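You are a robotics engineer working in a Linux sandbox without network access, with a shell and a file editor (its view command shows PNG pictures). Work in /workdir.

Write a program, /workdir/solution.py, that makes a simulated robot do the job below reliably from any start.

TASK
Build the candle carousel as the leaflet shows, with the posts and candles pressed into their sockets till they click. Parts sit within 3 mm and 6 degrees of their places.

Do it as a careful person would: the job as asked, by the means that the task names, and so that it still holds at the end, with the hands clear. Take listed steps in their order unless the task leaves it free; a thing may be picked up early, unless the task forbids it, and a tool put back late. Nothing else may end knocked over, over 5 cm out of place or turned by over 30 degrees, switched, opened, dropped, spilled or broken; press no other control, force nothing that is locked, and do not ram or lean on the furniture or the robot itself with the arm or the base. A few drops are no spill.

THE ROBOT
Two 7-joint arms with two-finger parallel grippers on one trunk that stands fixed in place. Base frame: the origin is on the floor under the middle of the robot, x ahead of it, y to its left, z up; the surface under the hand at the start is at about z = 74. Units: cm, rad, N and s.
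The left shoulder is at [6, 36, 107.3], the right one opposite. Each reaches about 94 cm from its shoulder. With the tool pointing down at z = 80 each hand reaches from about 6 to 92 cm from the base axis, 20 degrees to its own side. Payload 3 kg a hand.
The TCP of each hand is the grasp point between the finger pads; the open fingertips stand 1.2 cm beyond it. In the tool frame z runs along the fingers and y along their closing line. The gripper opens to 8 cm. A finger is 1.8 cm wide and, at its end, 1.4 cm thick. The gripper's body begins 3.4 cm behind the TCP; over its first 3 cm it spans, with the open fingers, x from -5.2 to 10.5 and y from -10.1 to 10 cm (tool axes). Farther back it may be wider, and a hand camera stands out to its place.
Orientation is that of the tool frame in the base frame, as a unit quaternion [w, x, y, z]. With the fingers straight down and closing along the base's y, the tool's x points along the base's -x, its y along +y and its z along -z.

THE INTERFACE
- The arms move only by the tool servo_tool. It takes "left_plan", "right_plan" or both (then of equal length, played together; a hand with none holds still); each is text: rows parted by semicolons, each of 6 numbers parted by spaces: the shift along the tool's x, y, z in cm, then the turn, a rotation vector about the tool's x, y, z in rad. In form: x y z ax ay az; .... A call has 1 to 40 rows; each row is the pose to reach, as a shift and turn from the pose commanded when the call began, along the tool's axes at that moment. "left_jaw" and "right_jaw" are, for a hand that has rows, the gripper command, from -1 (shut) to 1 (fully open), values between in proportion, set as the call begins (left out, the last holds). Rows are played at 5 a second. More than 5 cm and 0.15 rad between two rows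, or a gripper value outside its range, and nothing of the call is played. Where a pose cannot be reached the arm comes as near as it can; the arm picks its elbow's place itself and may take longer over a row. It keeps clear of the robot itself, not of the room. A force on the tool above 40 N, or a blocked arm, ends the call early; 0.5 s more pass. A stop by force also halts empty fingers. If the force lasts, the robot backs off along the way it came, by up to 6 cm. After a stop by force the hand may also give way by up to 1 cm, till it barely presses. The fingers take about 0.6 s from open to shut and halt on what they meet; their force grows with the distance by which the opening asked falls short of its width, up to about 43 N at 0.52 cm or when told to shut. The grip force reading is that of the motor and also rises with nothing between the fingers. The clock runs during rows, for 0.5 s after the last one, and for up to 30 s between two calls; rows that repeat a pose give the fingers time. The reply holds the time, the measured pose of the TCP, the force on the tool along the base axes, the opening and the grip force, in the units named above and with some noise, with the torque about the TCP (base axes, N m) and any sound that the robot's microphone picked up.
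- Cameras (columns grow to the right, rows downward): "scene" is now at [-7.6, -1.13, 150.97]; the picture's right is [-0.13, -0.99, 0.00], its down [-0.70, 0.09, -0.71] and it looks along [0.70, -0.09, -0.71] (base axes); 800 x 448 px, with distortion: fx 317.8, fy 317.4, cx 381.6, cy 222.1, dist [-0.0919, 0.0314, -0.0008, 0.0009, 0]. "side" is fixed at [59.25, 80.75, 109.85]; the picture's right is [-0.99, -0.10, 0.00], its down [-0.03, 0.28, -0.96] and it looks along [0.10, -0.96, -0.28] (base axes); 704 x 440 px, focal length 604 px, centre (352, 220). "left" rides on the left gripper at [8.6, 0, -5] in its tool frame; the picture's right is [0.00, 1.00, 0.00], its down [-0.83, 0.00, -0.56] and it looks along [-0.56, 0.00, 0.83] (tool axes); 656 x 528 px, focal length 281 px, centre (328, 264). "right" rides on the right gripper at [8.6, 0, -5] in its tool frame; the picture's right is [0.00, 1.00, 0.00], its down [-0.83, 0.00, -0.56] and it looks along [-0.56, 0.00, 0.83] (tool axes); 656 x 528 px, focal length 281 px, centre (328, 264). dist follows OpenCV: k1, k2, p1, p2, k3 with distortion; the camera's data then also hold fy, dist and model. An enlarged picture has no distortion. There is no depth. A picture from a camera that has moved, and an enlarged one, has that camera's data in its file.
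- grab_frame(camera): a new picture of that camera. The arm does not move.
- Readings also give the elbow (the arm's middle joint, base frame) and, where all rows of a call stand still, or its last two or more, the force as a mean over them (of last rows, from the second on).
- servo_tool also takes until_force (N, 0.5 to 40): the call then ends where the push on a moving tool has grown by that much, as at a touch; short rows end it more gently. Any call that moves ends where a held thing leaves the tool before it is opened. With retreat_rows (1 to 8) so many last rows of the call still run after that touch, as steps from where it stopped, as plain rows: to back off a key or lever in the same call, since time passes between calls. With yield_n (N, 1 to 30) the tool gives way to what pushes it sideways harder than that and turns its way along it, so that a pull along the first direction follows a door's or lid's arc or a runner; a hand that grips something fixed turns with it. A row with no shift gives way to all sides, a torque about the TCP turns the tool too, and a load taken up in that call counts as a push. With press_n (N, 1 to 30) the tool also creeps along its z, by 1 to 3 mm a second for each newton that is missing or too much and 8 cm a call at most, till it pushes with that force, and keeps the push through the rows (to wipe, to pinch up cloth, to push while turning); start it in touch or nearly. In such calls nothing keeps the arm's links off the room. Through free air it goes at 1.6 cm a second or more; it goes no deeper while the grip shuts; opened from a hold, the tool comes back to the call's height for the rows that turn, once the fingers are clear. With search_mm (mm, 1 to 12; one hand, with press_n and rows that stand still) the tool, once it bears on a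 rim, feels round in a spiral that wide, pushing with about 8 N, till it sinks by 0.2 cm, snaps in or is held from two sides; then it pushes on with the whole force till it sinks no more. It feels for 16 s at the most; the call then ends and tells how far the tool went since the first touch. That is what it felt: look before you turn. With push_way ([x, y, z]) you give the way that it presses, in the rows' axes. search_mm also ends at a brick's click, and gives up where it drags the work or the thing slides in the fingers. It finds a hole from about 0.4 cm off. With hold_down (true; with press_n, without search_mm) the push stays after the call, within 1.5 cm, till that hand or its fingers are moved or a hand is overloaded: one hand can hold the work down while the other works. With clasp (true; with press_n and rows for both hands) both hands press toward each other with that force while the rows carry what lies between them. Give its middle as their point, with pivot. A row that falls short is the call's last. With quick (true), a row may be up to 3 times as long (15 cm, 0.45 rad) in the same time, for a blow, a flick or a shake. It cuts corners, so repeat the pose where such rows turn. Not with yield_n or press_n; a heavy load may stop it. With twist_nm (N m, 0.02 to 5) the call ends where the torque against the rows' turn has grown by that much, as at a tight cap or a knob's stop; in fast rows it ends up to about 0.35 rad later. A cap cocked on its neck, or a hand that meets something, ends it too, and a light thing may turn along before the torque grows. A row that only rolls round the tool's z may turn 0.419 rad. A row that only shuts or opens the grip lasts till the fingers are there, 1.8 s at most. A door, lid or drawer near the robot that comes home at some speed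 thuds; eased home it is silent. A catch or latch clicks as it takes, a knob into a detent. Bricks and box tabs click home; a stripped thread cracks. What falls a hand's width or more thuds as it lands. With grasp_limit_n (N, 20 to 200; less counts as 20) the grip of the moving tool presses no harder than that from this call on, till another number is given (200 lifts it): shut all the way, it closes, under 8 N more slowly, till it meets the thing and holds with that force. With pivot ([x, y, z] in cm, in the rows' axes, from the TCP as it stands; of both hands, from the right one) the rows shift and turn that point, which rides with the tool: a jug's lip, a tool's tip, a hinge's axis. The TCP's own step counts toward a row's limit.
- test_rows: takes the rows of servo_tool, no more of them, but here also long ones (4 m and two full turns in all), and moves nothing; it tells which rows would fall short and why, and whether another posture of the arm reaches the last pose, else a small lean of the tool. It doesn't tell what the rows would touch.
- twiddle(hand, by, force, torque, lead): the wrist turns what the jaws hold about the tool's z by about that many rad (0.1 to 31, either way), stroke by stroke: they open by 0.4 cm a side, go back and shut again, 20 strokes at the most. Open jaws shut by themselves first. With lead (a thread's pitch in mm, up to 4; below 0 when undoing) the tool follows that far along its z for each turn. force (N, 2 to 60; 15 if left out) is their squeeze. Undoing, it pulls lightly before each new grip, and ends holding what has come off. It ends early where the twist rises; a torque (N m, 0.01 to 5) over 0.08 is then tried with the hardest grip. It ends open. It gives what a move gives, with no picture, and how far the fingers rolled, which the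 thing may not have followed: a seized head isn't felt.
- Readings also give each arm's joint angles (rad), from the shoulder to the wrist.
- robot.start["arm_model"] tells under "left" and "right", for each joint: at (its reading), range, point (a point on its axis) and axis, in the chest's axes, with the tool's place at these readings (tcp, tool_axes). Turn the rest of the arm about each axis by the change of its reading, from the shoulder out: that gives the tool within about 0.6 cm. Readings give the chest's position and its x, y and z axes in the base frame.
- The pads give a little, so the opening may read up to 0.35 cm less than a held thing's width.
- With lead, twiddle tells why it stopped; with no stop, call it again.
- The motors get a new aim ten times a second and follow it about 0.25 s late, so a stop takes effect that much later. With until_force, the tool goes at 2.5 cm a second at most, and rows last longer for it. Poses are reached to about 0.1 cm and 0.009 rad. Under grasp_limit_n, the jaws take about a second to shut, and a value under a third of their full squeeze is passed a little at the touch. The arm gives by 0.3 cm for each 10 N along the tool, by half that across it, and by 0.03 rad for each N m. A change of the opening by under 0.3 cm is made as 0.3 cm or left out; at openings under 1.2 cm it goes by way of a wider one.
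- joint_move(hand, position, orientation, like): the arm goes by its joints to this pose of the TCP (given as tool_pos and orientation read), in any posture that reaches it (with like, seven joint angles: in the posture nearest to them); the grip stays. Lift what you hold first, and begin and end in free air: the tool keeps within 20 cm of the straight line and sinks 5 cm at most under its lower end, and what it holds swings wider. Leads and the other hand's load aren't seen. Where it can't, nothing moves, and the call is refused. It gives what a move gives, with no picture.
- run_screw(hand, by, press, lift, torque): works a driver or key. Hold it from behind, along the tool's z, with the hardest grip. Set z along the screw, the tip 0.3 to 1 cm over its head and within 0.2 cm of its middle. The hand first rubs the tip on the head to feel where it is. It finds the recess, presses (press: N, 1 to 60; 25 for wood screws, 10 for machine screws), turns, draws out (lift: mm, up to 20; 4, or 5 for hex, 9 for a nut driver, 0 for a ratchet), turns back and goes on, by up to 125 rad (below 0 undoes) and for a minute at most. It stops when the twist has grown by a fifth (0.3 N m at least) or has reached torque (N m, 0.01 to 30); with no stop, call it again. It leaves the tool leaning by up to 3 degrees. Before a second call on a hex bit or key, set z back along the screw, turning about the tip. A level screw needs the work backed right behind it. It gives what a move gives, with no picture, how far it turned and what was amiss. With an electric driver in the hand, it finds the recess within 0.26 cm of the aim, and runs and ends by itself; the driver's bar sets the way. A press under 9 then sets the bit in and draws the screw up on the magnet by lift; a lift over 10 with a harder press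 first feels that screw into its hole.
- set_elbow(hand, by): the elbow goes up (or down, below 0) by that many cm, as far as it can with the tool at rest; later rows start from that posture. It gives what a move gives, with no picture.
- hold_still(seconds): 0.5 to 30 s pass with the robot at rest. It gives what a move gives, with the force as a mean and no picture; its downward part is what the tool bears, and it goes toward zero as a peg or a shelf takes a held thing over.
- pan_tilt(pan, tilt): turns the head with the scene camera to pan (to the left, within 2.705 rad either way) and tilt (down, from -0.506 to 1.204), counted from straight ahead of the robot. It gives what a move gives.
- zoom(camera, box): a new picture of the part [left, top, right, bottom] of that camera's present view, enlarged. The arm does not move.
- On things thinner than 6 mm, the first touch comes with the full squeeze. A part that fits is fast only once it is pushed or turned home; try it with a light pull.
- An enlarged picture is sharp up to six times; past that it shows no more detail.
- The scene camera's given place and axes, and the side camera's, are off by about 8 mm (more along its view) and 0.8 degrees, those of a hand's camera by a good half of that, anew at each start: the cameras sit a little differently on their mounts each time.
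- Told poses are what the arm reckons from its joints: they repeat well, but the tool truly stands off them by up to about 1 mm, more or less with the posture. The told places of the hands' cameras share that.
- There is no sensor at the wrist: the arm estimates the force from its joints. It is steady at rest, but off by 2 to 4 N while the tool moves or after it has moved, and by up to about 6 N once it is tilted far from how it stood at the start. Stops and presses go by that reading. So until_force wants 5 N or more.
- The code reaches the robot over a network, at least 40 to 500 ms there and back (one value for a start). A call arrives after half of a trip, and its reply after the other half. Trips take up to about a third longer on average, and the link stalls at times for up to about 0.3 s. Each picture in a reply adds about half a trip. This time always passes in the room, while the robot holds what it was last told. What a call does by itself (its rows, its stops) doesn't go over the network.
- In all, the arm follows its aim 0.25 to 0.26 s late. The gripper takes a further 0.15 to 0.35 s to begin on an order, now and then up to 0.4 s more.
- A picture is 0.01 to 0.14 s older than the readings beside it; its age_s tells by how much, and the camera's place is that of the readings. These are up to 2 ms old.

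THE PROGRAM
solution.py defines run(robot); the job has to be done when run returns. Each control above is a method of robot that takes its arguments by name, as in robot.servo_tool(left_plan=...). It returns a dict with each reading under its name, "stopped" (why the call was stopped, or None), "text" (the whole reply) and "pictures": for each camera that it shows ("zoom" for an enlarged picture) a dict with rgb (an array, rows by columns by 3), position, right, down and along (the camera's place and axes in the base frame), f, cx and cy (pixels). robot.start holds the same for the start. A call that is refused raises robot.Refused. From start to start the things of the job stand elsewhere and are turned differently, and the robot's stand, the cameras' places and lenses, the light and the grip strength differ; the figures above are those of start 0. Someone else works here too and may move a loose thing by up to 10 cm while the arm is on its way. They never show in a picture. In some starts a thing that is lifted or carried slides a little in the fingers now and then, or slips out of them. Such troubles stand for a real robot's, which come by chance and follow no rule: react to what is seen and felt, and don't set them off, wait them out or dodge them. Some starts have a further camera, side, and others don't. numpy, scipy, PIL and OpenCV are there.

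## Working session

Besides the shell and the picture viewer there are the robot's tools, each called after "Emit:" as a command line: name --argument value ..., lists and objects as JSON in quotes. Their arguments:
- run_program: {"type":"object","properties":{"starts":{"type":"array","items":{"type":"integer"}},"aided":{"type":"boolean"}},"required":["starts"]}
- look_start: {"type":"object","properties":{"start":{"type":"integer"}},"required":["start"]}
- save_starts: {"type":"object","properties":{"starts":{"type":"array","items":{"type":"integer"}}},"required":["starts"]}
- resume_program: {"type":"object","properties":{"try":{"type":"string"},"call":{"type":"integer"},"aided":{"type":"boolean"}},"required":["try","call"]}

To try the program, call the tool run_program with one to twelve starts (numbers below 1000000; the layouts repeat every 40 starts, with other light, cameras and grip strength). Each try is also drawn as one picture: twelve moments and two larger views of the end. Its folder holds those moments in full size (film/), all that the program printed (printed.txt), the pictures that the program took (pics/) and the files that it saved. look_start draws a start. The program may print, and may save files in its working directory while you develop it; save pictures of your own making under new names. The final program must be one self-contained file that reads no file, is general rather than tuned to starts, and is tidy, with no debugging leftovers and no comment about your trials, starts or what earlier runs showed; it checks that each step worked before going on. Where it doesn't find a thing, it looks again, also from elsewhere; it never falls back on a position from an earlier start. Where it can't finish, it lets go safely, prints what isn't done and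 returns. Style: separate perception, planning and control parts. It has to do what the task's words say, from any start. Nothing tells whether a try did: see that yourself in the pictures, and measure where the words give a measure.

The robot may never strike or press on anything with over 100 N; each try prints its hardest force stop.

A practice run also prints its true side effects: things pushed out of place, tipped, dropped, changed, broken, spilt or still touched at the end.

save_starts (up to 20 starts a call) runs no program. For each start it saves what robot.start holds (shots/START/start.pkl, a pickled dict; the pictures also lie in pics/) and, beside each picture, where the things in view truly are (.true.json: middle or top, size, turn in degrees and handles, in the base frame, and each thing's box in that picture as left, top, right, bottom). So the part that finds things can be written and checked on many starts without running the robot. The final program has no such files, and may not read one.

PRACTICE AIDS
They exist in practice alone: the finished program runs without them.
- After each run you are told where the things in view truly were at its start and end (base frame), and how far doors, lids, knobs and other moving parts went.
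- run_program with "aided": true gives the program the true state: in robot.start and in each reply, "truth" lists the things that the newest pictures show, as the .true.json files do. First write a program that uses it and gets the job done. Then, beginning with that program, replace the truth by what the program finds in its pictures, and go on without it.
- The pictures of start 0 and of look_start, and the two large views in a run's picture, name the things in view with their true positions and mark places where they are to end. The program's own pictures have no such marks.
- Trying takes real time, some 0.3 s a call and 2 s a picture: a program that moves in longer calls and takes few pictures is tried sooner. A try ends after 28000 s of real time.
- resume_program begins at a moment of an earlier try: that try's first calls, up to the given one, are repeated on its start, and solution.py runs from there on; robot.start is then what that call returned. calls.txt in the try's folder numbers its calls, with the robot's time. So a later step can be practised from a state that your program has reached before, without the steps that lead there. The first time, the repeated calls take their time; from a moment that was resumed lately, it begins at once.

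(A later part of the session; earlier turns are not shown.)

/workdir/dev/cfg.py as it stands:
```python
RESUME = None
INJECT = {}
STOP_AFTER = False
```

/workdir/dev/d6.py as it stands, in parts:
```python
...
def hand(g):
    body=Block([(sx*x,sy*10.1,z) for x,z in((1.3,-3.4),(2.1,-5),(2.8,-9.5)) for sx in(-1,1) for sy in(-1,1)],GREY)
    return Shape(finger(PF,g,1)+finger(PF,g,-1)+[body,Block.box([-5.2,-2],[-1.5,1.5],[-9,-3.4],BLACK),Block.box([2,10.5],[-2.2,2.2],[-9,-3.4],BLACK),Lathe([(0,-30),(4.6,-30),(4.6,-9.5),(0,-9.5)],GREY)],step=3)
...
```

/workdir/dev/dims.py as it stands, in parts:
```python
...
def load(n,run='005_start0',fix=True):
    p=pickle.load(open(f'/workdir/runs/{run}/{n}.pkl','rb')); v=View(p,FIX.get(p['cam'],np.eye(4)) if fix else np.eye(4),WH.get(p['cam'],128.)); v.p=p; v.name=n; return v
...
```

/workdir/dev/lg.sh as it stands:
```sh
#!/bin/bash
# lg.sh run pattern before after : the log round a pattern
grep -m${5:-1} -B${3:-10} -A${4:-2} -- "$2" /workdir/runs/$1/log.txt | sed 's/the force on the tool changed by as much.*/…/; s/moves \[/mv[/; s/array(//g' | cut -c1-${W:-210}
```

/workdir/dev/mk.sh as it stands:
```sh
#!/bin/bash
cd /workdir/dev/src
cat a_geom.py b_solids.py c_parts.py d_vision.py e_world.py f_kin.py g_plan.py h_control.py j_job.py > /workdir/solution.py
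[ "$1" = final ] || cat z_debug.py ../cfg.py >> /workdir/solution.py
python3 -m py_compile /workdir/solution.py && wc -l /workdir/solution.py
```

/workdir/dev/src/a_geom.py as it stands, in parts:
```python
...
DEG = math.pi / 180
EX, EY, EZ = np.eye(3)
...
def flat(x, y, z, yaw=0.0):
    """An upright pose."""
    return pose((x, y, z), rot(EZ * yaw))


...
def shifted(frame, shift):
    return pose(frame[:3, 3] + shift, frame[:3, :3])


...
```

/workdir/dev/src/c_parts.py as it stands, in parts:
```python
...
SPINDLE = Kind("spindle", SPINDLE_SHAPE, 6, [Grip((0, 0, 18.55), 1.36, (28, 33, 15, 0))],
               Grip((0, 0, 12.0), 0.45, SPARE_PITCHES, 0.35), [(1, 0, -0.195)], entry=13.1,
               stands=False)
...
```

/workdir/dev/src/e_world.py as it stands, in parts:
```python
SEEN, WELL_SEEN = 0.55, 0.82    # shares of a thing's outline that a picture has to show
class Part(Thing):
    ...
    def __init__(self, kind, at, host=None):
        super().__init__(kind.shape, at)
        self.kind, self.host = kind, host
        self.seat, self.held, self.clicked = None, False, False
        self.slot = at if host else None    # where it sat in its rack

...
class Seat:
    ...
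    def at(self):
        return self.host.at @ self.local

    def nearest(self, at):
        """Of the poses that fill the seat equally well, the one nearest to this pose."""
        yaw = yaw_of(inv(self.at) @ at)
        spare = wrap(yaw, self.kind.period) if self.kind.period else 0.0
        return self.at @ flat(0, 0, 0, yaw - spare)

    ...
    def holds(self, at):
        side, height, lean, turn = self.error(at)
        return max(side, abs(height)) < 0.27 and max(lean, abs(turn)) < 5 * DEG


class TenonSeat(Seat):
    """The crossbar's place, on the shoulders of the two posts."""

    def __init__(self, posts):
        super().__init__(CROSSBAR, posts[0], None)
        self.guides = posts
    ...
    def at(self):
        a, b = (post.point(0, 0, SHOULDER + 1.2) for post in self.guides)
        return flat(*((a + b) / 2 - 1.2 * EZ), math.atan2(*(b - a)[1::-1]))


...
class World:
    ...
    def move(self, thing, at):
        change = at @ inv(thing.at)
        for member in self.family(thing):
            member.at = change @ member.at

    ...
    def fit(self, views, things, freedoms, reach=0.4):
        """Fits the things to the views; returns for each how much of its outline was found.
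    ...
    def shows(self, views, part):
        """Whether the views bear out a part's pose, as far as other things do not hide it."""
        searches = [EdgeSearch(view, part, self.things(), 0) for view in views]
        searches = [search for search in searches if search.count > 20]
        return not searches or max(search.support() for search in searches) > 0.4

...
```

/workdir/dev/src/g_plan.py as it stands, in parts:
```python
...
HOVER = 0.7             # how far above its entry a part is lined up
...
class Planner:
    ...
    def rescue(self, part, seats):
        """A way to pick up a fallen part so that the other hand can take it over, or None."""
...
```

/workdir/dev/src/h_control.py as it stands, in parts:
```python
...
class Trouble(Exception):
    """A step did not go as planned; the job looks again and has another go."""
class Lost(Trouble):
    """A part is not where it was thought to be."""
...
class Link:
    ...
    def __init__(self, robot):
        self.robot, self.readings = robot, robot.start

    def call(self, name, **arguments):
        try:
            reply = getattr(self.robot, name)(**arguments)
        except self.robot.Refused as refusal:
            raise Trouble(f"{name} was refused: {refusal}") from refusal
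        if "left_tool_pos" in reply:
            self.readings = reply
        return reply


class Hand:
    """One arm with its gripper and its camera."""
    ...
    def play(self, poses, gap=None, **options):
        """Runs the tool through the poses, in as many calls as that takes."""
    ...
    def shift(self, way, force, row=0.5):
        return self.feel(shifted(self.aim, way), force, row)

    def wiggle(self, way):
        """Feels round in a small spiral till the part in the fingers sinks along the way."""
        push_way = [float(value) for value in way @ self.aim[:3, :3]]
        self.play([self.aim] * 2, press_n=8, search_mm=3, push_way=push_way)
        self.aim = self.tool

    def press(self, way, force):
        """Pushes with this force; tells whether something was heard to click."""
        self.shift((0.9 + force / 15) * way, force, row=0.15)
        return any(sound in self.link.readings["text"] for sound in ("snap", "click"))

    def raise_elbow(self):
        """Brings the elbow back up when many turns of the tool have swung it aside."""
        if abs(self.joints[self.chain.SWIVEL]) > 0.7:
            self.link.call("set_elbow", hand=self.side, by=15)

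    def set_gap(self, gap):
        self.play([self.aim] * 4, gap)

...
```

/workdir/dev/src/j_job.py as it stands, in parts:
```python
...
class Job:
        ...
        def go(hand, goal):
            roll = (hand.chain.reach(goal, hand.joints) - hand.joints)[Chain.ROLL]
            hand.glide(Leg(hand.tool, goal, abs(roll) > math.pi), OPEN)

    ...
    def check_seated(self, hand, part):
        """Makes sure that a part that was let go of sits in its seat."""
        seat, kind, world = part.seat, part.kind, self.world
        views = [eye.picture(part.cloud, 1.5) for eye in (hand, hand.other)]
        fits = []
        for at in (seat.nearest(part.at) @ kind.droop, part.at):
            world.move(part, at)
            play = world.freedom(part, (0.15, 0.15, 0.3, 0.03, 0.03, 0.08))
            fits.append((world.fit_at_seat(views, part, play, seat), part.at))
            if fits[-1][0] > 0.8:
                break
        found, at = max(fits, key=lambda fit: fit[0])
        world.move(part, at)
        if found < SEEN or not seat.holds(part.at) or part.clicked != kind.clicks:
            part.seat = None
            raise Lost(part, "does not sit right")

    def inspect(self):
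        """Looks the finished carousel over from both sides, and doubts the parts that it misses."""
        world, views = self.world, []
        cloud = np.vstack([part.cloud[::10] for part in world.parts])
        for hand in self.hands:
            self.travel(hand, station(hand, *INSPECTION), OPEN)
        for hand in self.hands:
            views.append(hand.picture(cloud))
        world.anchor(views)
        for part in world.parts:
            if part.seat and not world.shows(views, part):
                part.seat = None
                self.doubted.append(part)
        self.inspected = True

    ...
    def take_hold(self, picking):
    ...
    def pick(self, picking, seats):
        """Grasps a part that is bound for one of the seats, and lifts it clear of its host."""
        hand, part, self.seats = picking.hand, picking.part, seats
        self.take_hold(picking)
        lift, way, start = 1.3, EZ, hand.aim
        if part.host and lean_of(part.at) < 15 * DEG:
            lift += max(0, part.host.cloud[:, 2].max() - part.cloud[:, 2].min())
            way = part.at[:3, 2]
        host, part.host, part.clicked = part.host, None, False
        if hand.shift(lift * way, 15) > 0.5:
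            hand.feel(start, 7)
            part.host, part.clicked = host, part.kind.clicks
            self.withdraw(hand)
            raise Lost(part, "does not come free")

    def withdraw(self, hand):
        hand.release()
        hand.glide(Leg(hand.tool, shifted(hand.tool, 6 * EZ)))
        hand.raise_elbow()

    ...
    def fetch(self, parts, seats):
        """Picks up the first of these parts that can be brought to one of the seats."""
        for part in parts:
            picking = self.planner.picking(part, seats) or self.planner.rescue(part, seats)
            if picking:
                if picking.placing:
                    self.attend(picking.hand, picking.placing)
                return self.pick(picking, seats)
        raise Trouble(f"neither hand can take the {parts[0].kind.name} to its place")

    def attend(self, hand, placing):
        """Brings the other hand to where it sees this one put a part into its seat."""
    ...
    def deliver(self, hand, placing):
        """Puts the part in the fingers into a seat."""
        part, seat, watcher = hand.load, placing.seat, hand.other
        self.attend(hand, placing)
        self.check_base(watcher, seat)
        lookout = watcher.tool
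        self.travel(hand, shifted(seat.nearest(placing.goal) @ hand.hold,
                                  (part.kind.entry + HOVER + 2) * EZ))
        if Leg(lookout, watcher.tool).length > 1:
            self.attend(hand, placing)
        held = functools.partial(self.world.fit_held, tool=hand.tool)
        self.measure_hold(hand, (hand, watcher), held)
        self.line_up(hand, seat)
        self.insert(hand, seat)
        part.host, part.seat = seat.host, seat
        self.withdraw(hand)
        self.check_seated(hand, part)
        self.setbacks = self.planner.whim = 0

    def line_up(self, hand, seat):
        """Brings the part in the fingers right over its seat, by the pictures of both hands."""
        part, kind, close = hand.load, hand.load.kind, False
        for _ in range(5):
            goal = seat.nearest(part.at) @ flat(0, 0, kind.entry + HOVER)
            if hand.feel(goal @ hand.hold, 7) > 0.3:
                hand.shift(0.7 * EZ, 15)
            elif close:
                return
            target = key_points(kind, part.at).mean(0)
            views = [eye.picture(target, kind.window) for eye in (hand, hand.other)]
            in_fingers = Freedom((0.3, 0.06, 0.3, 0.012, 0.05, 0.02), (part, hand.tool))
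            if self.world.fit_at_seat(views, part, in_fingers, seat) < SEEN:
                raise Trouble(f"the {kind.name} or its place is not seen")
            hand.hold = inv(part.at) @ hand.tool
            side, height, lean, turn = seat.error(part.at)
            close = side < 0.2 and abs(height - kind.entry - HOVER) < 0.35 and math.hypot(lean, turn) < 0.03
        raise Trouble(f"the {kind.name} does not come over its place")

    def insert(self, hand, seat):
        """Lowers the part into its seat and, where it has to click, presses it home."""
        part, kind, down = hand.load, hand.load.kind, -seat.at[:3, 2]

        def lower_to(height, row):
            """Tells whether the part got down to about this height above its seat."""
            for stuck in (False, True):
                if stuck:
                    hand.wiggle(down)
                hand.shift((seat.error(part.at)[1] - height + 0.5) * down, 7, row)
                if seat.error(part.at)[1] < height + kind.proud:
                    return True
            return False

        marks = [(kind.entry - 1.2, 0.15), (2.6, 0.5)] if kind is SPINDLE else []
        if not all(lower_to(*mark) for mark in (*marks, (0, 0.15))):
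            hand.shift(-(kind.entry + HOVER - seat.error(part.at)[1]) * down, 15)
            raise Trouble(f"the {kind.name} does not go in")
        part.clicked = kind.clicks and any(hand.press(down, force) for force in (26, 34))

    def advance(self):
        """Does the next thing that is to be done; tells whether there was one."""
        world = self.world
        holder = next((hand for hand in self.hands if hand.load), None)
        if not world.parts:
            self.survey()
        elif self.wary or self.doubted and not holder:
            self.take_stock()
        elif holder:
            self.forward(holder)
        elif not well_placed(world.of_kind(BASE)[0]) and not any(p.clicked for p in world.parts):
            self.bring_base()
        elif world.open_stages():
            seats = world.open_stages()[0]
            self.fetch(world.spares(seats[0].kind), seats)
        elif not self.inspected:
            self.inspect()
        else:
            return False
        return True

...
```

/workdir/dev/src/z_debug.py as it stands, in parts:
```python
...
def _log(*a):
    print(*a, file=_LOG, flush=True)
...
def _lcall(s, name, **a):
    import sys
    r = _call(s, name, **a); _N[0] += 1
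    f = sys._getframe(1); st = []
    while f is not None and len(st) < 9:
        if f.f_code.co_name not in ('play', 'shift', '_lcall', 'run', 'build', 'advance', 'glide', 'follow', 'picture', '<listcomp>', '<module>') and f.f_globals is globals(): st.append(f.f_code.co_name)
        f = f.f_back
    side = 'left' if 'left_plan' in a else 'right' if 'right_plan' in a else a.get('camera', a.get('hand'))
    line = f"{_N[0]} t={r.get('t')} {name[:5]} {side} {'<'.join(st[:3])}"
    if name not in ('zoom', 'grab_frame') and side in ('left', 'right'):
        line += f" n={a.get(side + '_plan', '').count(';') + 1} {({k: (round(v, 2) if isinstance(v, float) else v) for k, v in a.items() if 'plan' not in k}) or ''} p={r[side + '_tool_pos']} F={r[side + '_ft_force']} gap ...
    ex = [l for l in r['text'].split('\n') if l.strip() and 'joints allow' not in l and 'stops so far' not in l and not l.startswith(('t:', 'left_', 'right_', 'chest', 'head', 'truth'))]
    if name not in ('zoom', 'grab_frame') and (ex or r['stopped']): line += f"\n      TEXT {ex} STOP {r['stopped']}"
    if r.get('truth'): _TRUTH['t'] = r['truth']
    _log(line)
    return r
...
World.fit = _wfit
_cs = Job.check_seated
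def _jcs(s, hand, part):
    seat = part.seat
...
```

```bash
cd /workdir; W=250 dev/lg.sh 016_start12 '^199 t' 30 26 | grep -v 'STATE'
```

```text
185 t=None zoom left measure_hold<deliver<forward
186 t=None zoom right measure_hold<deliver<forward
   FIT fit_held [('candle', 0.97, [67.22, 7.46, 83.9], -71.3, 1.0)] mv[[-0.12,  0.  ,  0.03,  0.17, -1.03, -0.63])]
      TRUE candle [67.3, 7.4, 83.5] 18.0 1 [80.0, 87.0]
   FIT fit_held [('candle', 0.97, [67.23, 7.47, 83.9], -71.3, 1.0)] mv[[ 0.01,  0.  ,  0.  ,  0.  , -0.08, -0.  ])]
      TRUE candle [67.3, 7.4, 83.5] 18.0 1 [80.0, 87.0]
   FIT fit_held [('candle', 0.97, [67.22, 7.46, 83.89], -71.2, 1.0)] mv[[ 0.19, -0.  , -0.11,  0.14, -5.03, -0.66])]
      TRUE candle [67.3, 7.4, 83.5] 18.0 1 [80.0, 87.0]
   FIT fit_held [('candle', 0.97, [67.23, 7.47, 83.89], -71.2, 1.1)] mv[[ 0.01, -0.  , -0.  ,  0.  , -0.13, -0.  ])]
      TRUE candle [67.3, 7.4, 83.5] 18.0 1 [80.0, 87.0]
187 t=366.5 servo left feel<line_up<deliver n=4 {'until_force': 7} p=[67.31, 7.78, 83.04] F=[0.4, 1.6, 1.2] gap=1.12 q=[-0.2  0.8  0.6  1.7 -0.4  0.7 -1.2]
188 t=None zoom left line_up<deliver<forward
189 t=None zoom right line_up<deliver<forward
   FIT line_up [('candle', 0.97, [67.3, 7.78, 82.06], -71.3, 0.2), ('base', 0.87, [66.04, -1.06, 75.88], 138.0, 0.3)] mv[[ 0.1 , -0.01, -0.1 , -0.14, -0.62,  0.08]), [-0.03,  0.05, -0.01, -0.  ,  0.  , -0.03])]
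      TRUE candle [67.3, 7.6, 81.6] 18.0 1 [78.1, 85.1]
      TRUE base [66.0, -1.2, 75.8] -42.0 0 [74.0, 77.6]
190 t=367.8 servo left feel<line_up<deliver n=1 {'until_force': 7} p=[67.29, 7.62, 82.93] F=[-1.9, 2.0, 1.5] gap=1.12 q=[-0.2  0.8  0.6  1.7 -0.4  0.7 -1.2]
191 t=370.2 servo left feel<lower_to<<genexpr> n=17 {'until_force': 7} p=[67.27, 7.65, 82.13] F=[-2.1, 2.2, 1.3] gap=1.12 q=[-0.2  0.8  0.6  1.7 -0.4  0.7 -1.2]
      TEXT ["stopped in row 9 (left hand): …
192 t=387.9 servo left wiggle<lower_to<<genexpr> n=2 {'press_n': 8, 'search_mm': 3, 'push_way': [0.1773733819213756, -0.002303441430277818, 0.9841409337810061]} p=[67.64, 7.77, 81.07] F=[-2.7, 5.6, 8.3] gap=1.12 q=[-0.1  0.9  0.6  1.7 -0.4  0.7 -1.2]
      TEXT ['the left tool went since the first touch: [0.35, 0.11, -0.01]'] STOP None
193 t=389.6 servo left feel<lower_to<<genexpr> n=5 {'until_force': 7} p=[67.53, 7.73, 80.95] F=[-0.4, 3.2, -1.7] gap=1.12 q=[-0.1  0.9  0.6  1.7 -0.4  0.7 -1.2]
      TEXT ['heard: snap', "stopped in row 5 (left hand): …
194 t=392.4 servo left feel<press<<genexpr> n=18 {'until_force': 26} p=[67.57, 7.6, 80.95] F=[-2.6, 2.6, -0.3] gap=1.12 q=[-0.1  0.9  0.6  1.7 -0.4  0.7 -1.2]
      TEXT ["stopped in row 11 (left hand): …
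195 t=395.6 servo left feel<press<<genexpr> n=22 {'until_force': 34} p=[67.62, 7.6, 80.94] F=[-3.2, 2.5, 2.0] gap=1.12 q=[-0.1  0.9  0.6  1.7 -0.4  0.7 -1.2]
      TEXT ["stopped in row 13 (left hand): …
196 t=397.8 servo left set_gap<release<withdraw n=4 {'left_jaw': -0.33} p=[67.61, 7.6, 80.94] F=[-2.6, 0.8, -1.3] gap=2.72 q=[-0.1  0.9  0.6  1.7 -0.4  0.7 -1.2]
197 t=398.8 servo left _glide<withdraw<deliver n=2  p=[67.48, 7.51, 86.91] F=[-1.5, 2.0, -0.6] gap=2.72 q=[-0.2  0.8  0.7  1.7 -0.4  0.8 -1.2]
198 t=None zoom left check_seated<_jcs<deliver
199 t=None zoom right check_seated<_jcs<deliver
   FIT check_seated [('candle', 0.96, [67.55, 7.71, 79.99], -73.8, 1.2), ('base', 0.9, [66.03, -1.08, 75.85], 135.8, 0.3)] mv[[-0.14,  0.07,  0.05,  0.43,  0.86,  0.  ]), [-0.01, -0.02, -0.03, -0.  , -0.  , -2.17])]
      TRUE candle [67.6, 7.5, 79.5] 17.0 0 [76.0, 83.0]
      TRUE base [66.1, -1.2, 75.8] -44.0 0 [74.0, 77.6]
   SEATED candle [ 0.16  0.05  0.02 -0.  ] False
## the candle does not sit right
200 t=401.9 servo left feel<back_off<take_stock n=5 {'until_force': 15} p=[67.47, 7.51, 91.89] F=[-1.3, 0.2, -0.6] gap=2.72 q=[-0.2  0.7  0.7  1.7 -0.3  0.9 -1.2]
201 t=405.5 servo right _glide<rest<travel n=14  p=[59.93, -45.99, 103.92] F=[0.1, 1.3, -0.1] gap=7.99 q=[-0.5  0.   0.4  2.1 -0.   1.  -0.2]
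202 t=409.5 servo left _glide<travel<take_stock n=17 {'left_jaw': 1.0} p=[62.9, 17.97, 105.94] F=[-2.0, 1.7, 1.2] gap=7.99 q=[-0.1  0.2  0.5  1.9 -0.1  1.1  0.2]
203 t=412.2 servo right _glide<travel<take_stock n=10 {'right_jaw': 1.0} p=[63.03, -17.98, 105.86] F=[-1.0, -0.7, 0.1] gap=7.99 q=[-0.3  0.2  0.6  1.9 -0.1  1.1  0.2]
204 t=None grab_ left take_stock<_jadv
205 t=None grab_ right take_stock<_jadv
   FIT take_stock [('base', 0.9, [66.0, -1.14, 75.86], 135.8, 0.3)] mv[[-0.02, -0.05,  0.01, -0.  , -0.  , -0.09])]
      TRUE base [66.1, -1.2, 75.8] -44.0 0 [74.0, 77.6]
   FIT take_stock [('crossbar', 0.94, [59.85, 40.13, 74.61], 90.1, 0.0)] mv[[-0.07,  0.04, -0.01,  0.  , -0.  , -0.12])]
      TRUE crossbar [60.0, 40.0, 74.6] -90.0 0 [74.0, 75.2]
206 t=None zoom left search<take_stock<_jadv
207 t=None zoom right search<take_stock<_jadv
   FIT search [('candle', 0.96, [67.48, 7.59, 80.07], -73.9, 0.2)] mv[[-0.06, -0.04,  0.07, -1.21, -0.17, -0.02])]
      TRUE candle [67.6, 7.5, 79.5] 17.0 0 [76.0, 83.0]
208 t=421.1 servo right _glide<watch<attend n=18 {'right_jaw': 1.0} p=[71.71, -7.82, 99.99] F=[-0.5, 0.9, 0.5] gap=7.99 q=[-0.1  0.7  0.8  1.4 -0.5  1.2 -1.2]
209 t=426.8 servo right _glide<rest<travel n=20  p=[59.99, -45.96, 103.97] F=[-0.4, 0.7, -0.6] gap=7.99 q=[-0.6  0.   0.5  2.1 -0.   1.  -0.2]
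210 t=431.0 servo left _glide<travel<take_hold n=18 {'left_jaw': -0.33} p=[67.33, 7.51, 87.07] F=[-1.6, 0.3, 0.7] gap=2.69 q=[-0.2  0.8  0.7  1.7 -0.4  0.8 -1.2]
211 t=None zoom left refresh<take_hold<_take
   FIT refresh [('candle', 0.95, [67.6, 7.7, 80.08], -73.9, 0.9)] mv[[0.12, 0.09, 0.01, 0.9 , 0.13, 0.02])]
```

View /workdir/runs/016_start12/fit_199.jpg

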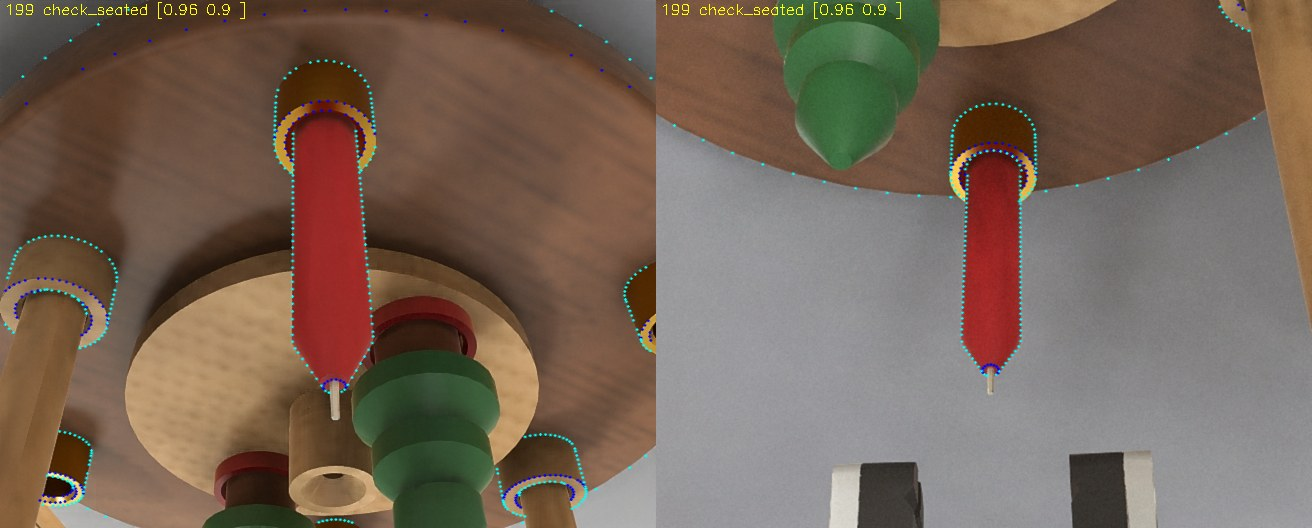

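```bash
cd /workdir; grep -c ' wiggle' runs/01[456]_*/log.txt | tr '\n' ' '; echo; grep -h -B3 -A4 ' wiggle' runs/01[56]_*/log.txt | grep -v -E 'TRUE|zoom' | sed 's/the force on the tool changed.*//; s/q=.*//' | cut -c1-200 | head -50; echo; grep -h -B3 'heard: snap' runs/016_start1[34]/log.txt | grep -v TEXT | sed 's/q=.*//' | cut -c1-150 | head -24; grep -h 'SEATED' runs/016_*/log.txt | awk '{print $2}' | sort | uniq -c | head -3;  grep -h 'SEATED \(post\|candle\)' runs/01[56]_*/log.txt | tr -d '[]' | awk '{printf "%s/%s ",$3,$4}'
```

```text
runs/014_start10/log.txt:0 runs/014_start2/log.txt:0 runs/014_start3/log.txt:0 runs/014_start4/log.txt:2 runs/014_start5/log.txt:1 runs/014_start6/log.txt:0 runs/014_start8/log.txt:1 runs/014_start9/log.txt:0 runs/015_start10/log.txt:0 runs/015_start11/log.txt:1 runs/016_start12/log.txt:2 runs/016_start13/log.txt:2 runs/016_start14/log.txt:1 runs/016_start15/log.txt:1 runs/016_start16/log.txt:1 runs/016_start17/log.txt:2 
274 t=498.8 servo left feel<line_up<deliver n=1 {'until_force': 7} p=[65.12, -13.91, 83.1] F=[-1.7, -0.4, -0.6] gap=1.12 
275 t=501.4 servo left feel<lower_to<<genexpr> n=18 {'until_force': 7} p=[65.14, -13.94, 82.15] F=[-0.3, -1.7, -0.5] gap=1.12 
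      TEXT ["stopped in row 10 (left hand): 
276 t=519.1 servo left wiggle<lower_to<<genexpr> n=2 {'press_n': 8, 'search_mm': 3, 'push_way': [0.18734272002791938, 0.0006522159812740804, 0.9822943957220037]} p=[65.16, -14.27, 81.08] F=[1.9, 2.0, 
      TEXT ['the left tool went since the first touch: [0.02, -0.27, -0.03]'] STOP None
277 t=520.5 servo left feel<lower_to<<genexpr> n=4 {'until_force': 7} p=[65.11, -14.28, 81.09] F=[0.8, 0.4, 0.7] gap=1.12 
      TEXT ["stopped in row 4 (left hand): 
278 t=523.7 servo left feel<press<<genexpr> n=18 {'until_force': 26} p=[65.03, -14.27, 80.95] F=[-0.2, 0.7, 0.8] gap=1.14 
--
162 t=302.0 servo left feel<line_up<deliver n=1 {'until_force': 7} p=[71.33, -6.43, 90.47] F=[-1.7, 0.2, -0.6] gap=1.33 
163 t=304.1 servo left feel<lower_to<<genexpr> n=17 {'until_force': 7} p=[71.3, -6.44, 89.61] F=[-2.2, 2.1, -0.3] gap=1.33 
      TEXT ["stopped in row 7 (left hand): 
164 t=322.1 servo left wiggle<lower_to<<genexpr> n=2 {'press_n': 8, 'search_mm': 3, 'push_way': [0.5197710635105685, -0.002795896285095309, 0.8543010151586231]} p=[71.54, -6.41, 88.47] F=[-6.3, 0.2, 6
      TEXT ['the left tool went since the first touch: [0.26, 0.08, -0.05]'] STOP None
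165 t=323.5 servo left feel<lower_to<<genexpr> n=4 {'until_force': 7} p=[71.54, -6.41, 88.49] F=[-2.1, -0.3, 1.9] gap=1.33 
      TEXT ["stopped in row 4 (left hand): 
166 t=326.6 servo left feel<press<<genexpr> n=18 {'until_force': 26} p=[71.69, -6.18, 88.35] F=[-1.9, 2.5, 3.1] gap=1.33 
--
190 t=367.8 servo left feel<line_up<deliver n=1 {'until_force': 7} p=[67.29, 7.62, 82.93] F=[-1.9, 2.0, 1.5] gap=1.12 
191 t=370.2 servo left feel<lower_to<<genexpr> n=17 {'until_force': 7} p=[67.27, 7.65, 82.13] F=[-2.1, 2.2, 1.3] gap=1.12 
      TEXT ["stopped in row 9 (left hand): 
192 t=387.9 servo left wiggle<lower_to<<genexpr> n=2 {'press_n': 8, 'search_mm': 3, 'push_way': [0.1773733819213756, -0.002303441430277818, 0.9841409337810061]} p=[67.64, 7.77, 81.07] F=[-2.7, 5.6, 8.
      TEXT ['the left tool went since the first touch: [0.35, 0.11, -0.01]'] STOP None
193 t=389.6 servo left feel<lower_to<<genexpr> n=5 {'until_force': 7} p=[67.53, 7.73, 80.95] F=[-0.4, 3.2, -1.7] gap=1.12 
      TEXT ['heard: snap', "stopped in row 5 (left hand): 
194 t=392.4 servo left feel<press<<genexpr> n=18 {'until_force': 26} p=[67.57, 7.6, 80.95] F=[-2.6, 2.6, -0.3] gap=1.12 
--
196 t=393.0 servo left feel<line_up<deliver n=1 {'until_force': 7} p=[64.76, 6.84, 83.04] F=[-1.8, -3.0, -2.6] gap=1.12 
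197 t=395.4 servo left feel<lower_to<<genexpr> n=18 {'until_force': 7} p=[64.76, 6.82, 82.17] F=[-1.5, -1.0, -1.8] gap=1.12 
      TEXT ["stopped in row 8 (left hand): 
198 t=413.3 servo left wiggle<lower_to<<genexpr> n=2 {'press_n': 8, 'search_mm': 3, 'push_way': [0.1891340218306048, -0.004814966645574275, 0.9819394777084681]} p=[65.1, 6.89, 81.1] F=[-3.4, 3.3, 5.6]
      TEXT ['the left tool went since the first touch: [0.28, 0.1, -0.02]'] STOP None
199 t=414.9 servo left feel<lower_to<<genexpr> n=5 {'until_force': 7} p=[65.06, 6.8, 81.08] F=[-0.5, 0.4, -0.8] gap=1.12 
      TEXT ["stopped in row 5 (left hand): 
200 t=417.9 servo left feel<press<<genexpr> n=18 {'until_force': 26} p=[65.09, 6.82, 80.98] F=[-1.1, 0.9, 2.1] gap=1.12 
--
224 t=468.0 servo left feel<line_up<deliver n=1 {'until_force': 7} p=[56.82, -5.18, 82.96] F=[-3.0, -2.1, 0.0] gap=1.12 
225 t=470.3 servo left feel<lower_to<<genexpr> n=17 {'until_force': 7} p=[56.78, -5.21, 82.22] F=[-2.3, -0.3, 1.0] gap=1.12 
      TEXT ["stopped in row 8 (left hand): 
226 t=473.8 servo left wiggle<lower_to<<genexpr> n=2 {'press_n': 8, 'search_mm': 3, 'push_way': [0.1930802951032146, 0.0005758221594403969, 0.9811827903462683]} p=[56.81, -5.23, 81.15] F=[-1.4, -1.2, 
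      TEXT ['the left tool went since the first touch: [0.0, 0.0, -1.08]', 'stopped in row 2 (left hand): it sank and bears again, or is held from two sides; the commanded pose is now the measured one
227 t=475.6 servo left feel<lower_to<<genexpr> n=5 {'until_force': 7} p=[56.79, -5.26, 81.15] F=[-1.9, -1.8, -2.2] gap=1.12 
      TEXT ["stopped in row 4 (left hand): 
228 t=478.7 servo left feel<press<<genexpr> n=18 {'until_force': 26} p=[56.93, -5.34, 81.02] F=[-2.5, -1.6, -1.3] gap=1.12 
--
280 t=520.7 servo left feel<line_up<deliver n=1 {'until_force': 7} p=[64.53, -10.14, 83.03] F=[-0.3, 1.1, 2.0] gap=1.12 
281 t=523.3 servo left feel<lower_to<<genexpr> n=17 {'until_force': 7} p=[64.51, -10.14, 82.25] F=[0.0, 2.6, 2.2] gap=1.12 
      TEXT ["stopped in row 10 (left hand): 
282 t=526.2 servo left wiggle<lower_to<<genexpr> n=2 {'press_n': 8, 'search_mm': 3, 'push_way': [0.18571406940747467, -0.00032246409222475665, 0.9826037759142904]} p=[64.44, -10.11, 81.15] F=[0.1, 2.1
      TEXT ['the left tool went since the first touch: [-0.08, 0.06, -1.09]', 'stopped in row 2 (left hand): it sank and bears again, or is held from two sides; the commanded pose is now the measured 

147 t=311.6 servo left feel<lower_to<<genexpr> n=18 {'until_force': 7} p=[71.06, -6.17, 88.54] F=[0.4, -1.9, -0.8] gap=1.31 
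148 t=315.1 servo left feel<press<<genexpr> n=18 {'until_force': 26} p=[71.09, -6.11, 88.41] F=[-2.5, 0.4, 6.5] gap=1.31 
--
173 t=355.6 servo left feel<lower_to<<genexpr> n=17 {'until_force': 7} p=[58.49, 2.31, 88.62] F=[-0.9, 1.7, -0.9] gap=1.34 
174 t=358.6 servo left feel<press<<genexpr> n=18 {'until_force': 26} p=[58.48, 2.27, 88.46] F=[-2.3, 0.5, -0.3] gap=1.34 
--
199 t=414.9 servo left feel<lower_to<<genexpr> n=5 {'until_force': 7} p=[65.06, 6.8, 81.08] F=[-0.5, 0.4, -0.8] gap=1.12 
200 t=417.9 servo left feel<press<<genexpr> n=18 {'until_force': 26} p=[65.09, 6.82, 80.98] F=[-1.1, 0.9, 2.1] gap=1.12 
--
227 t=475.6 servo left feel<lower_to<<genexpr> n=5 {'until_force': 7} p=[56.79, -5.26, 81.15] F=[-1.9, -1.8, -2.2] gap=1.12 
228 t=478.7 servo left feel<press<<genexpr> n=18 {'until_force': 26} p=[56.93, -5.34, 81.02] F=[-2.5, -1.6, -1.3] gap=1.12 
--
252 t=521.0 servo left feel<lower_to<<genexpr> n=17 {'until_force': 7} p=[73.49, 1.17, 81.16] F=[-0.4, -0.8, -2.2] gap=1.12 
253 t=524.2 servo left feel<press<<genexpr> n=18 {'until_force': 26} p=[73.54, 1.06, 81.0] F=[-0.6, 0.7, -0.6] gap=1.12 
--
277 t=565.1 servo left feel<lower_to<<genexpr> n=18 {'until_force': 7} p=[65.24, -10.92, 81.2] F=[-1.7, -0.2, -1.5] gap=1.12 
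278 t=568.4 servo left feel<press<<genexpr> n=18 {'until_force': 26} p=[65.24, -10.95, 81.06] F=[-2.8, 1.6, -0.6] gap=1.12 
--
152 t=287.2 servo left feel<lower_to<<genexpr> n=18 {'until_force': 7} p=[60.12, 3.96, 88.61] F=[0.8, 2.7, 1.1] gap=1.3 
153 t=290.2 servo left feel<press<<genexpr> n=18 {'until_force': 26} p=[60.16, 3.92, 88.51] F=[0.2, 2.6, 1.5] gap=1.3 
--
175 t=321.3 servo left feel<lower_to<<genexpr> n=17 {'until_force': 7} p=[71.32, -6.15, 88.58] F=[-1.7, 0.2, 2.2] gap=1.32 
176 t=324.6 servo left feel<press<<genexpr> n=18 {'until_force': 26} p=[71.29, -6.16, 88.44] F=[-3.2, 0.6, 4.2] gap=1.32 
--
     21 candle
      5 crossbar
     12 post
0.02/0.01 0.01/0.01 0.08/0.08 0.01/0.02 0.03/0.05 0.01/0.02 0.02/0.03 0.02/0.01 0.04/0.07 0.01/0.03 0.02/0.05 0./0.06 0.02/-0.01 0.03/0.01 0.16/0.05 0.03/0.01 0.01/0.04 0.06/0.07 0.01/0.04 0.02/0.06 0./0.02 0.01/-0.01 0.01/0.01 0.01/0.05 0.01/0.03 0.06/0.06 0./0.02 0.01/0.04 0.03/0. 0.01/0.08 0.01/0.02 0.03/0.07 0./0. 0.02/-0. 0.02/-0. 0.16/0.12 0.04/0.02 0.02/0.02 0./0.06 0.05/0.01 0.03/-0.01 0.01/0.06 0.01/0.04 0.02/0.04 0.01/0.02 
```

```bash
cd /workdir/dev; cat > ed.py <<'E'
def sub(f,a,b):
    p='/workdir/dev/src/'+f; s=open(p).read(); assert s.count(a)==1,(f,a,s.count(a)); open(p,'w').write(s.replace(a,b))
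def between(f,a,z,b):
    """replace from a up to (not including) z"""
    p='/workdir/dev/src/'+f; s=open(p).read(); assert s.count(a)==1,(f,a,s.count(a)); i=s.index(a); j=s.index(z,i+1); open(p,'w').write(s[:i]+b+s[j:])
E
python3 - <<'E'
from ed import *
sub('h_control.py','''        self.robot, self.readings = robot, robot.start
''','''        self.robot, self.readings = robot, robot.start
        self.clicks = 0    # how often something was heard to snap home
''')
sub('h_control.py','''            self.readings = reply
        return reply
''','''            self.readings = reply
        sounds = [line for line in reply["text"].splitlines() if line.startswith("heard")]
        self.clicks += any("snap" in sound or "click" in sound for sound in sounds)
        return reply
''')
between('h_control.py','    def press(self','    def raise_elbow','''    def press(self, way, force):
        self.shift((0.9 + force / 15) * way, force, row=0.15)

    def centre(self, spot):
        """Nudges the tool till, by its readings, the origin of its load is right over a spot."""
        for _ in range(4):
            error = (spot - self.load.at[:3, 3]) * (1, 1, 0)
            if np.linalg.norm(error) < 0.04:
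                return
            self.play([shifted(self.aim, 0.8 * error)] * 2)

''')
sub('e_world.py','''        self.seat, self.held, self.clicked = None, False, False
''','''        self.seat, self.held = None, False
        self.pressed, self.clicked = False, False
''')
sub('e_world.py','''        return max(side, abs(height)) < 0.27 and max(lean, abs(turn)) < 5 * DEG
''','''        return max(side, abs(height)) < 0.27 and max(lean, abs(turn)) < 5 * DEG

    def is_entered(self, at):
        """Whether a part at this pose only needs pushing home."""
        side, height, lean, turn = self.error(at)
        return (side < 0.45 and -0.5 < height < self.kind.entry - 0.2
                and max(lean, abs(turn)) < 9 * DEG)
''')
between('j_job.py','''        found, at = max(fits, key=lambda fit: fit[0])
        world.move(part, at)
''','    def inspect','''        found, at = max(fits, key=lambda fit: fit[0])
        sits = found > SEEN and seat.holds(at)
        world.move(part, seat.nearest(at) if part.clicked and not sits else at)
        if not (part.clicked if kind.clicks else sits):
            part.seat = None
            raise Lost(part, "does not sit right")

''')
sub('j_job.py','if part.seat and not world.shows(views, part):','if part.seat and not part.clicked and not world.shows(views, part):')
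sub('j_job.py','''        host, part.host, part.clicked = part.host, None, False
''','''        host, part.host, part.pressed = part.host, None, False
''')
sub('j_job.py','''            part.host, part.clicked = host, part.kind.clicks
''','''            part.host = host
''')
sub('j_job.py','''        for part in parts:
            picking = self.planner.picking(part, seats) or self.planner.rescue(part, seats)
''','''        for part in parts:
            entered = [seat for seat in seats if seat.guides and seat.is_entered(part.at)]
            if entered:
                return self.push_home(part, entered[0])
            picking = self.planner.picking(part, seats) or self.planner.rescue(part, seats)
''')
sub('j_job.py','''        self.line_up(hand, seat)
        self.insert(hand, seat)
        part.host, part.seat = seat.host, seat
        self.withdraw(hand)
        self.check_seated(hand, part)
        self.setbacks = self.planner.whim = 0
''','''        self.line_up(hand, seat)
        hand.shift((0.3 - HOVER) * EZ, 7)
        hand.centre((seat.at @ flat(0, 0, part.kind.entry))[:3, 3])
        self.insert(hand, seat)

    def push_home(self, part, seat):
        """Takes hold of a part that has entered its seat but does not sit right, and pushes it."""
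        picking = self.planner.picking(part, [seat])
        if not picking:
            raise Trouble(f"neither hand reaches the {part.kind.name}")
        self.attend(picking.hand, picking.placing)
        self.take_hold(picking)
        self.seats = [seat]
        self.insert(picking.hand, seat)
''')
between('j_job.py','    def insert(self','    def advance','''    def lower(self, hand, seat, height, row):
        """Tells whether the part in the fingers went down to about this height above its seat."""
        part, down = hand.load, -seat.at[:3, 2]
        for force, stuck in ((7, False), (12, False), (7, True)):
            if stuck:
                hand.wiggle(down)
            hand.shift((seat.error(part.at)[1] - height + force / 14) * down, force, row)
            if seat.error(part.at)[1] < height + part.kind.proud:
                return True
        return False

    def insert(self, hand, seat):
        """Lowers the part into its seat, presses it till it clicks if it has to, and lets go."""
        part, kind, down, clicks = hand.load, hand.load.kind, -seat.at[:3, 2], hand.link.clicks
        marks = [(kind.entry - 1.2, 0.15), (2.6, 0.5)] if kind is SPINDLE else []
        marks = [mark for mark in marks if mark[0] < seat.error(part.at)[1]] + [(0, 0.15)]
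        if all(self.lower(hand, seat, *mark) for mark in marks):
            for force in (26, 34) if kind.clicks else ():
                if hand.link.clicks == clicks:
                    hand.press(down, force)
        elif not kind.clicks or hand.link.clicks == clicks:
            hand.shift(-(kind.entry + HOVER - seat.error(part.at)[1]) * down, 15)
            raise Trouble(f"the {kind.name} does not go in")
        # One that takes a second full press without a sound or a move was home already.
        part.clicked = kind.clicks and (hand.link.clicks > clicks or part.pressed)
        part.host, part.seat, part.pressed = seat.host, seat, True
        self.withdraw(hand)
        self.check_seated(hand, part)
        self.setbacks = self.planner.whim = 0

''')
sub('j_job.py','''            close = side < 0.2 and abs(height - kind.entry - HOVER) < 0.35 and math.hypot(lean, turn) < 0.03
''','''            close = (side < 0.2 and abs(height - kind.entry - HOVER) < 0.35
                     and math.hypot(lean, turn) < 0.03)
''')
sub('z_debug.py',"_cs = Job.check_seated\n","""def _off(hand, seat):
    return np.r_[(hand.load.at[:3, 3] - seat.at[:3, 3])[:2], seat.error(hand.load.at)[1:] * np.array([1, 1 / DEG, 1 / DEG])]
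_lo = Job.lower
def _jlo(s, hand, seat, *a):
    o = _off(hand, seat); r = _lo(s, hand, seat, *a); _log('   LOWER', seat.kind.name, o, _off(hand, seat)); return r
Job.lower = _jlo
_ce = Hand.centre
def _hce(s, spot):
    o = (s.load.at[:3, 3] - spot)[:2]; n = _N[0]; _ce(s, spot); _log('   CENTRE', s.load.kind.name, o, _N[0] - n, (s.load.at[:3, 3] - spot)[:2])
Hand.centre = _hce
_cs = Job.check_seated
""")
sub('z_debug.py',"'follow', 'picture',","'follow', 'picture', '_glide', '_take', '_jadv', '_jlo', '_hce', '_jcs', 'feel',")
E
sed -i 's/    def insert(s,hand,seat): .*/    def lower(s,hand,seat,h,row): hand.shift((h-seat.error(hand.load.at)[1])*EZ,7); hand.link.clicks+=1; return True/' fake.py; ./mk.sh; python3 fake.py 3 4; grep -h -m3 heard /workdir/runs/016_start12/log.txt | cut -c1-100;  grep -h heard /workdir/runs/01[456]*/log.txt | grep -o "heard[^'\"]*" | sort | uniq -c; W=200 ./lg.sh 016_start12 '^212 t' 0 9 | grep -v TRUE
```

```text
2596 /workdir/solution.py
The carousel is built.
3 calls 294 rows 1837 minslack 0.15 swivel 0.92 worst (3.72, 'vane') site [65. -6.] 49s
The carousel is built.
4 calls 287 rows 1866 minslack 0.18 swivel 0.85 worst (3.69, 'vane') site [65. -2.] 51s
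      TEXT ['heard: snap', "stopped in row 11 (left hand): the force on the tool changed by as much 
      TEXT ['heard: snap', "stopped in row 13 (left hand): the force on the tool changed by as much 
      TEXT ['heard: snap', "stopped in row 5 (left hand): the force on the tool changed by as much a
     87 heard: snap
      2 heard: thud
212 t=432.0 servo left _glide<take_hold<_take n=1  p=[67.57, 7.67, 86.06] F=[-0.7, -0.1, 1.6] gap=2.69 q=[-0.2  0.8  0.7  1.7 -0.4  0.8 -1.2]
213 t=434.6 servo left feel<take_hold<_take n=10 {'until_force': 8} p=[67.56, 7.57, 81.14] F=[-0.6, 0.6, 1.3] gap=2.69 q=[-0.2  0.9  0.6  1.7 -0.4  0.7 -1.2]
214 t=436.4 servo left set_gap<grasp<take_hold n=4 {'left_jaw': -1.0} p=[67.56, 7.57, 81.14] F=[0.4, 0.8, 1.2] gap=1.12 q=[-0.2  0.9  0.6  1.7 -0.4  0.7 -1.2]
215 t=438.1 servo left feel<pick<fetch n=6 {'until_force': 15} p=[67.51, 7.6, 83.86] F=[-1.6, 0.4, -5.1] gap=1.12 q=[-0.2  0.8  0.6  1.7 -0.4  0.8 -1.2]
216 t=442.9 servo right _glide<watch<attend n=15 {'right_jaw': 1.0} p=[63.56, -7.76, 100.03] F=[0.2, 0.5, 0.2] gap=7.99 q=[-0.2  0.5  0.8  1.8 -0.4  1.1 -0.6]
217 t=None zoom right check_base<deliver<forward
   FIT check_base [('base', 0.23, [66.15, -0.86, 75.85], 136.0, 0.3)] mv[[ 0.15,  0.28, -0.01, -0.  , -0.  ,  0.23])]
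   FIT check_base [('base', 0.29, [66.24, -0.35, 75.84], 137.9, 0.3)] mv[[ 0.09,  0.11, -0.01,  0.  ,  0.  , -1.54])]
```

```bash
cd /workdir; cat > dev/st.sh <<'E'
#!/bin/bash
# the saved states of a run, each with the kind that is taken next
awk '/STATE/{s=$2} /FIT refresh/{if(s!=""){gsub(/[^a-z]/,"",$3); printf "%s:%s ",s,$3; s=""}}' /workdir/runs/$1/log.txt; echo
E
chmod +x dev/st.sh; for r in 13 15 17; do dev/st.sh 016_start$r; done; head -3 runs/016_start13/calls.txt | cut -c1-200; sed -n '78,82p' runs/016_start13/calls.txt | cut -c1-100
cat > dev/cfg.sh <<'E'
#!/bin/bash
# cfg.sh run call "inject dict" : build for a resumed try;  cfg.sh - - "inject" : a whole try
if [ "$1" = - ]; then R=None; S=False; else R="('$1', $2)"; S=${4:-True}; fi
printf "RESUME = $R\nINJECT = ${3:-{\}}\nSTOP_AFTER = $S\n" > /workdir/dev/cfg.py; /workdir/dev/mk.sh
E
chmod +x dev/cfg.sh
```

```text
30:crossbar 44:base 54:turntable 75:tree 100:tree 123:post 152:post 178:candle 204:candle 232:candle 257:candle 282:crossbar 304:spindle 329:vane 351:vane 376:vane 398:vane 421:vane 445:vane 
30:crossbar 43:base 53:turntable 77:tree 103:tree 131:post 156:post 180:candle 210:candle 236:candle 261:candle 286:crossbar 311:spindle 335:vane 356:vane 385:vane 407:vane 432:vane 455:vane 
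30:crossbar 43:base 53:turntable 74:tree 96:tree 120:post 146:post 172:candle 198:candle 224:candle 249:candle 276:crossbar 298:spindle 322:vane 343:vane 369:vane 392:vane 415:vane 437:vane 
1 2.7 s servo_tool
2 5.3 s servo_tool
3 7.8 s servo_tool
78 189.6 s zoom
79 190.8 s servo_tool
80 193.8 s servo_tool
81 195.7 s servo_tool
82 197.1 s servo_tool
```

```bash
cd /workdir; dev/cfg.sh 016_start13 75 "{'tree': ('drop', 0.1), 'post': ('drop', 0.4), 'candle': ('drop', 0.4)}"; tail -3 solution.py
```

```text
2596 /workdir/solution.py
RESUME = ('016_start13', 75)
INJECT = {'tree': ('drop', 0.1), 'post': ('drop', 0.4), 'candle': ('drop', 0.4)}
STOP_AFTER = True
```

Emit:
resume_program --try "016_start13" --call 75 --aided true

```text
start 13: the program ran to its end; ended at 622 s after 222 calls; force stops 0; side effects: none; picture: runs/017_start13/film.png
truly, at the start (base frame, cm): carousel base middle [78.2, -7.9, 75.8], turned -83.0 degrees; carousel turntable middle [64.2, 17.4, 75.5], turned -71.0 degrees; wooden fir tree middle [74.5, 24.5, 77.1], turned 87.0 degrees; wooden fir tree middle [75.4, 11.9, 77.1], turned 121.0 degrees; carousel crossbar middle [61.8, -5.4, 74.6], turned -97.0 degrees; fan spindle middle [89.1, 12.4, 84.3], turned -90.0 degrees; fan vane middle [64.0, -38.1, 77.7], turned -90.0 degrees; fan vane middle [68.4, -28.8, 77.7], turned 90.0 degrees; fan vane middle [72.8, -38.1, 77.7], turned -90.0 degrees; fan vane middle [77.2, -28.8, 77.7], turned 90.0 degrees; fan vane middle [81.6, -38.1, 77.7], turned -90.0 degrees; fan vane middle [86.0, -28.8, 77.7], turned 90.0 degrees; carousel post middle [89.0, 24.7, 82.4], turned 90.0 degrees; carousel post middle [89.0, 19.3, 82.4], turned 90.0 degrees; small taper candle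 middle [70.2, 32.0, 78.3], turned 90.0 degrees; small taper candle middle [75.7, 32.0, 78.3], turned 90.0 degrees
truly, at the end (base frame, cm): carousel base middle [64.9, -2.1, 75.8], turned -34.0 degrees; carousel turntable middle [64.9, -2.1, 78.0], turned -33.0 degrees; wooden fir tree middle [62.9, -5.2, 80.3], turned -141.0 degrees; wooden fir tree middle [67.0, 1.0, 80.3], turned 61.0 degrees; carousel crossbar middle [70.1, -50.0, 74.6], turned 180.0 degrees; fan spindle middle [89.1, 12.4, 84.3], turned -90.0 degrees; fan vane middle [64.0, -38.1, 77.7], turned -90.0 degrees; fan vane middle [68.4, -28.8, 77.7], turned 90.0 degrees; fan vane middle [72.8, -38.1, 77.7], turned -90.0 degrees; fan vane middle [77.2, -28.8, 77.7], turned 90.0 degrees; fan vane middle [81.6, -38.1, 77.7], turned -90.0 degrees; fan vane middle [86.0, -28.8, 77.7], turned 90.0 degrees; carousel post middle [71.3, -6.3, 83.6], turned 86.0 degrees; carousel post middle [58.6, 2.1, 83.6], turned -171.0 degrees; small taper candle middle [64.8, 6.8, 79.5], turned -4.0 degrees; small taper candle middle [75.7, 32.0, 78.3], turned 90.0 degrees
88 INJECT drop tree [73.4 21.5 85. ] gap 0.0
88 the tree slipped out of the fingers
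175 INJECT drop post [ 81.8   9.1 101.3] gap 0.0
175 the post slipped out of the fingers
264 INJECT drop candle [68.1 21.9 83.9] gap 0.0
264 the candle slipped out of the fingers
297 Not done: 3 x candle, 1 x crossbar, 1 x spindle, 6 x vane
297 calls 297 real 303 cpu 64
```

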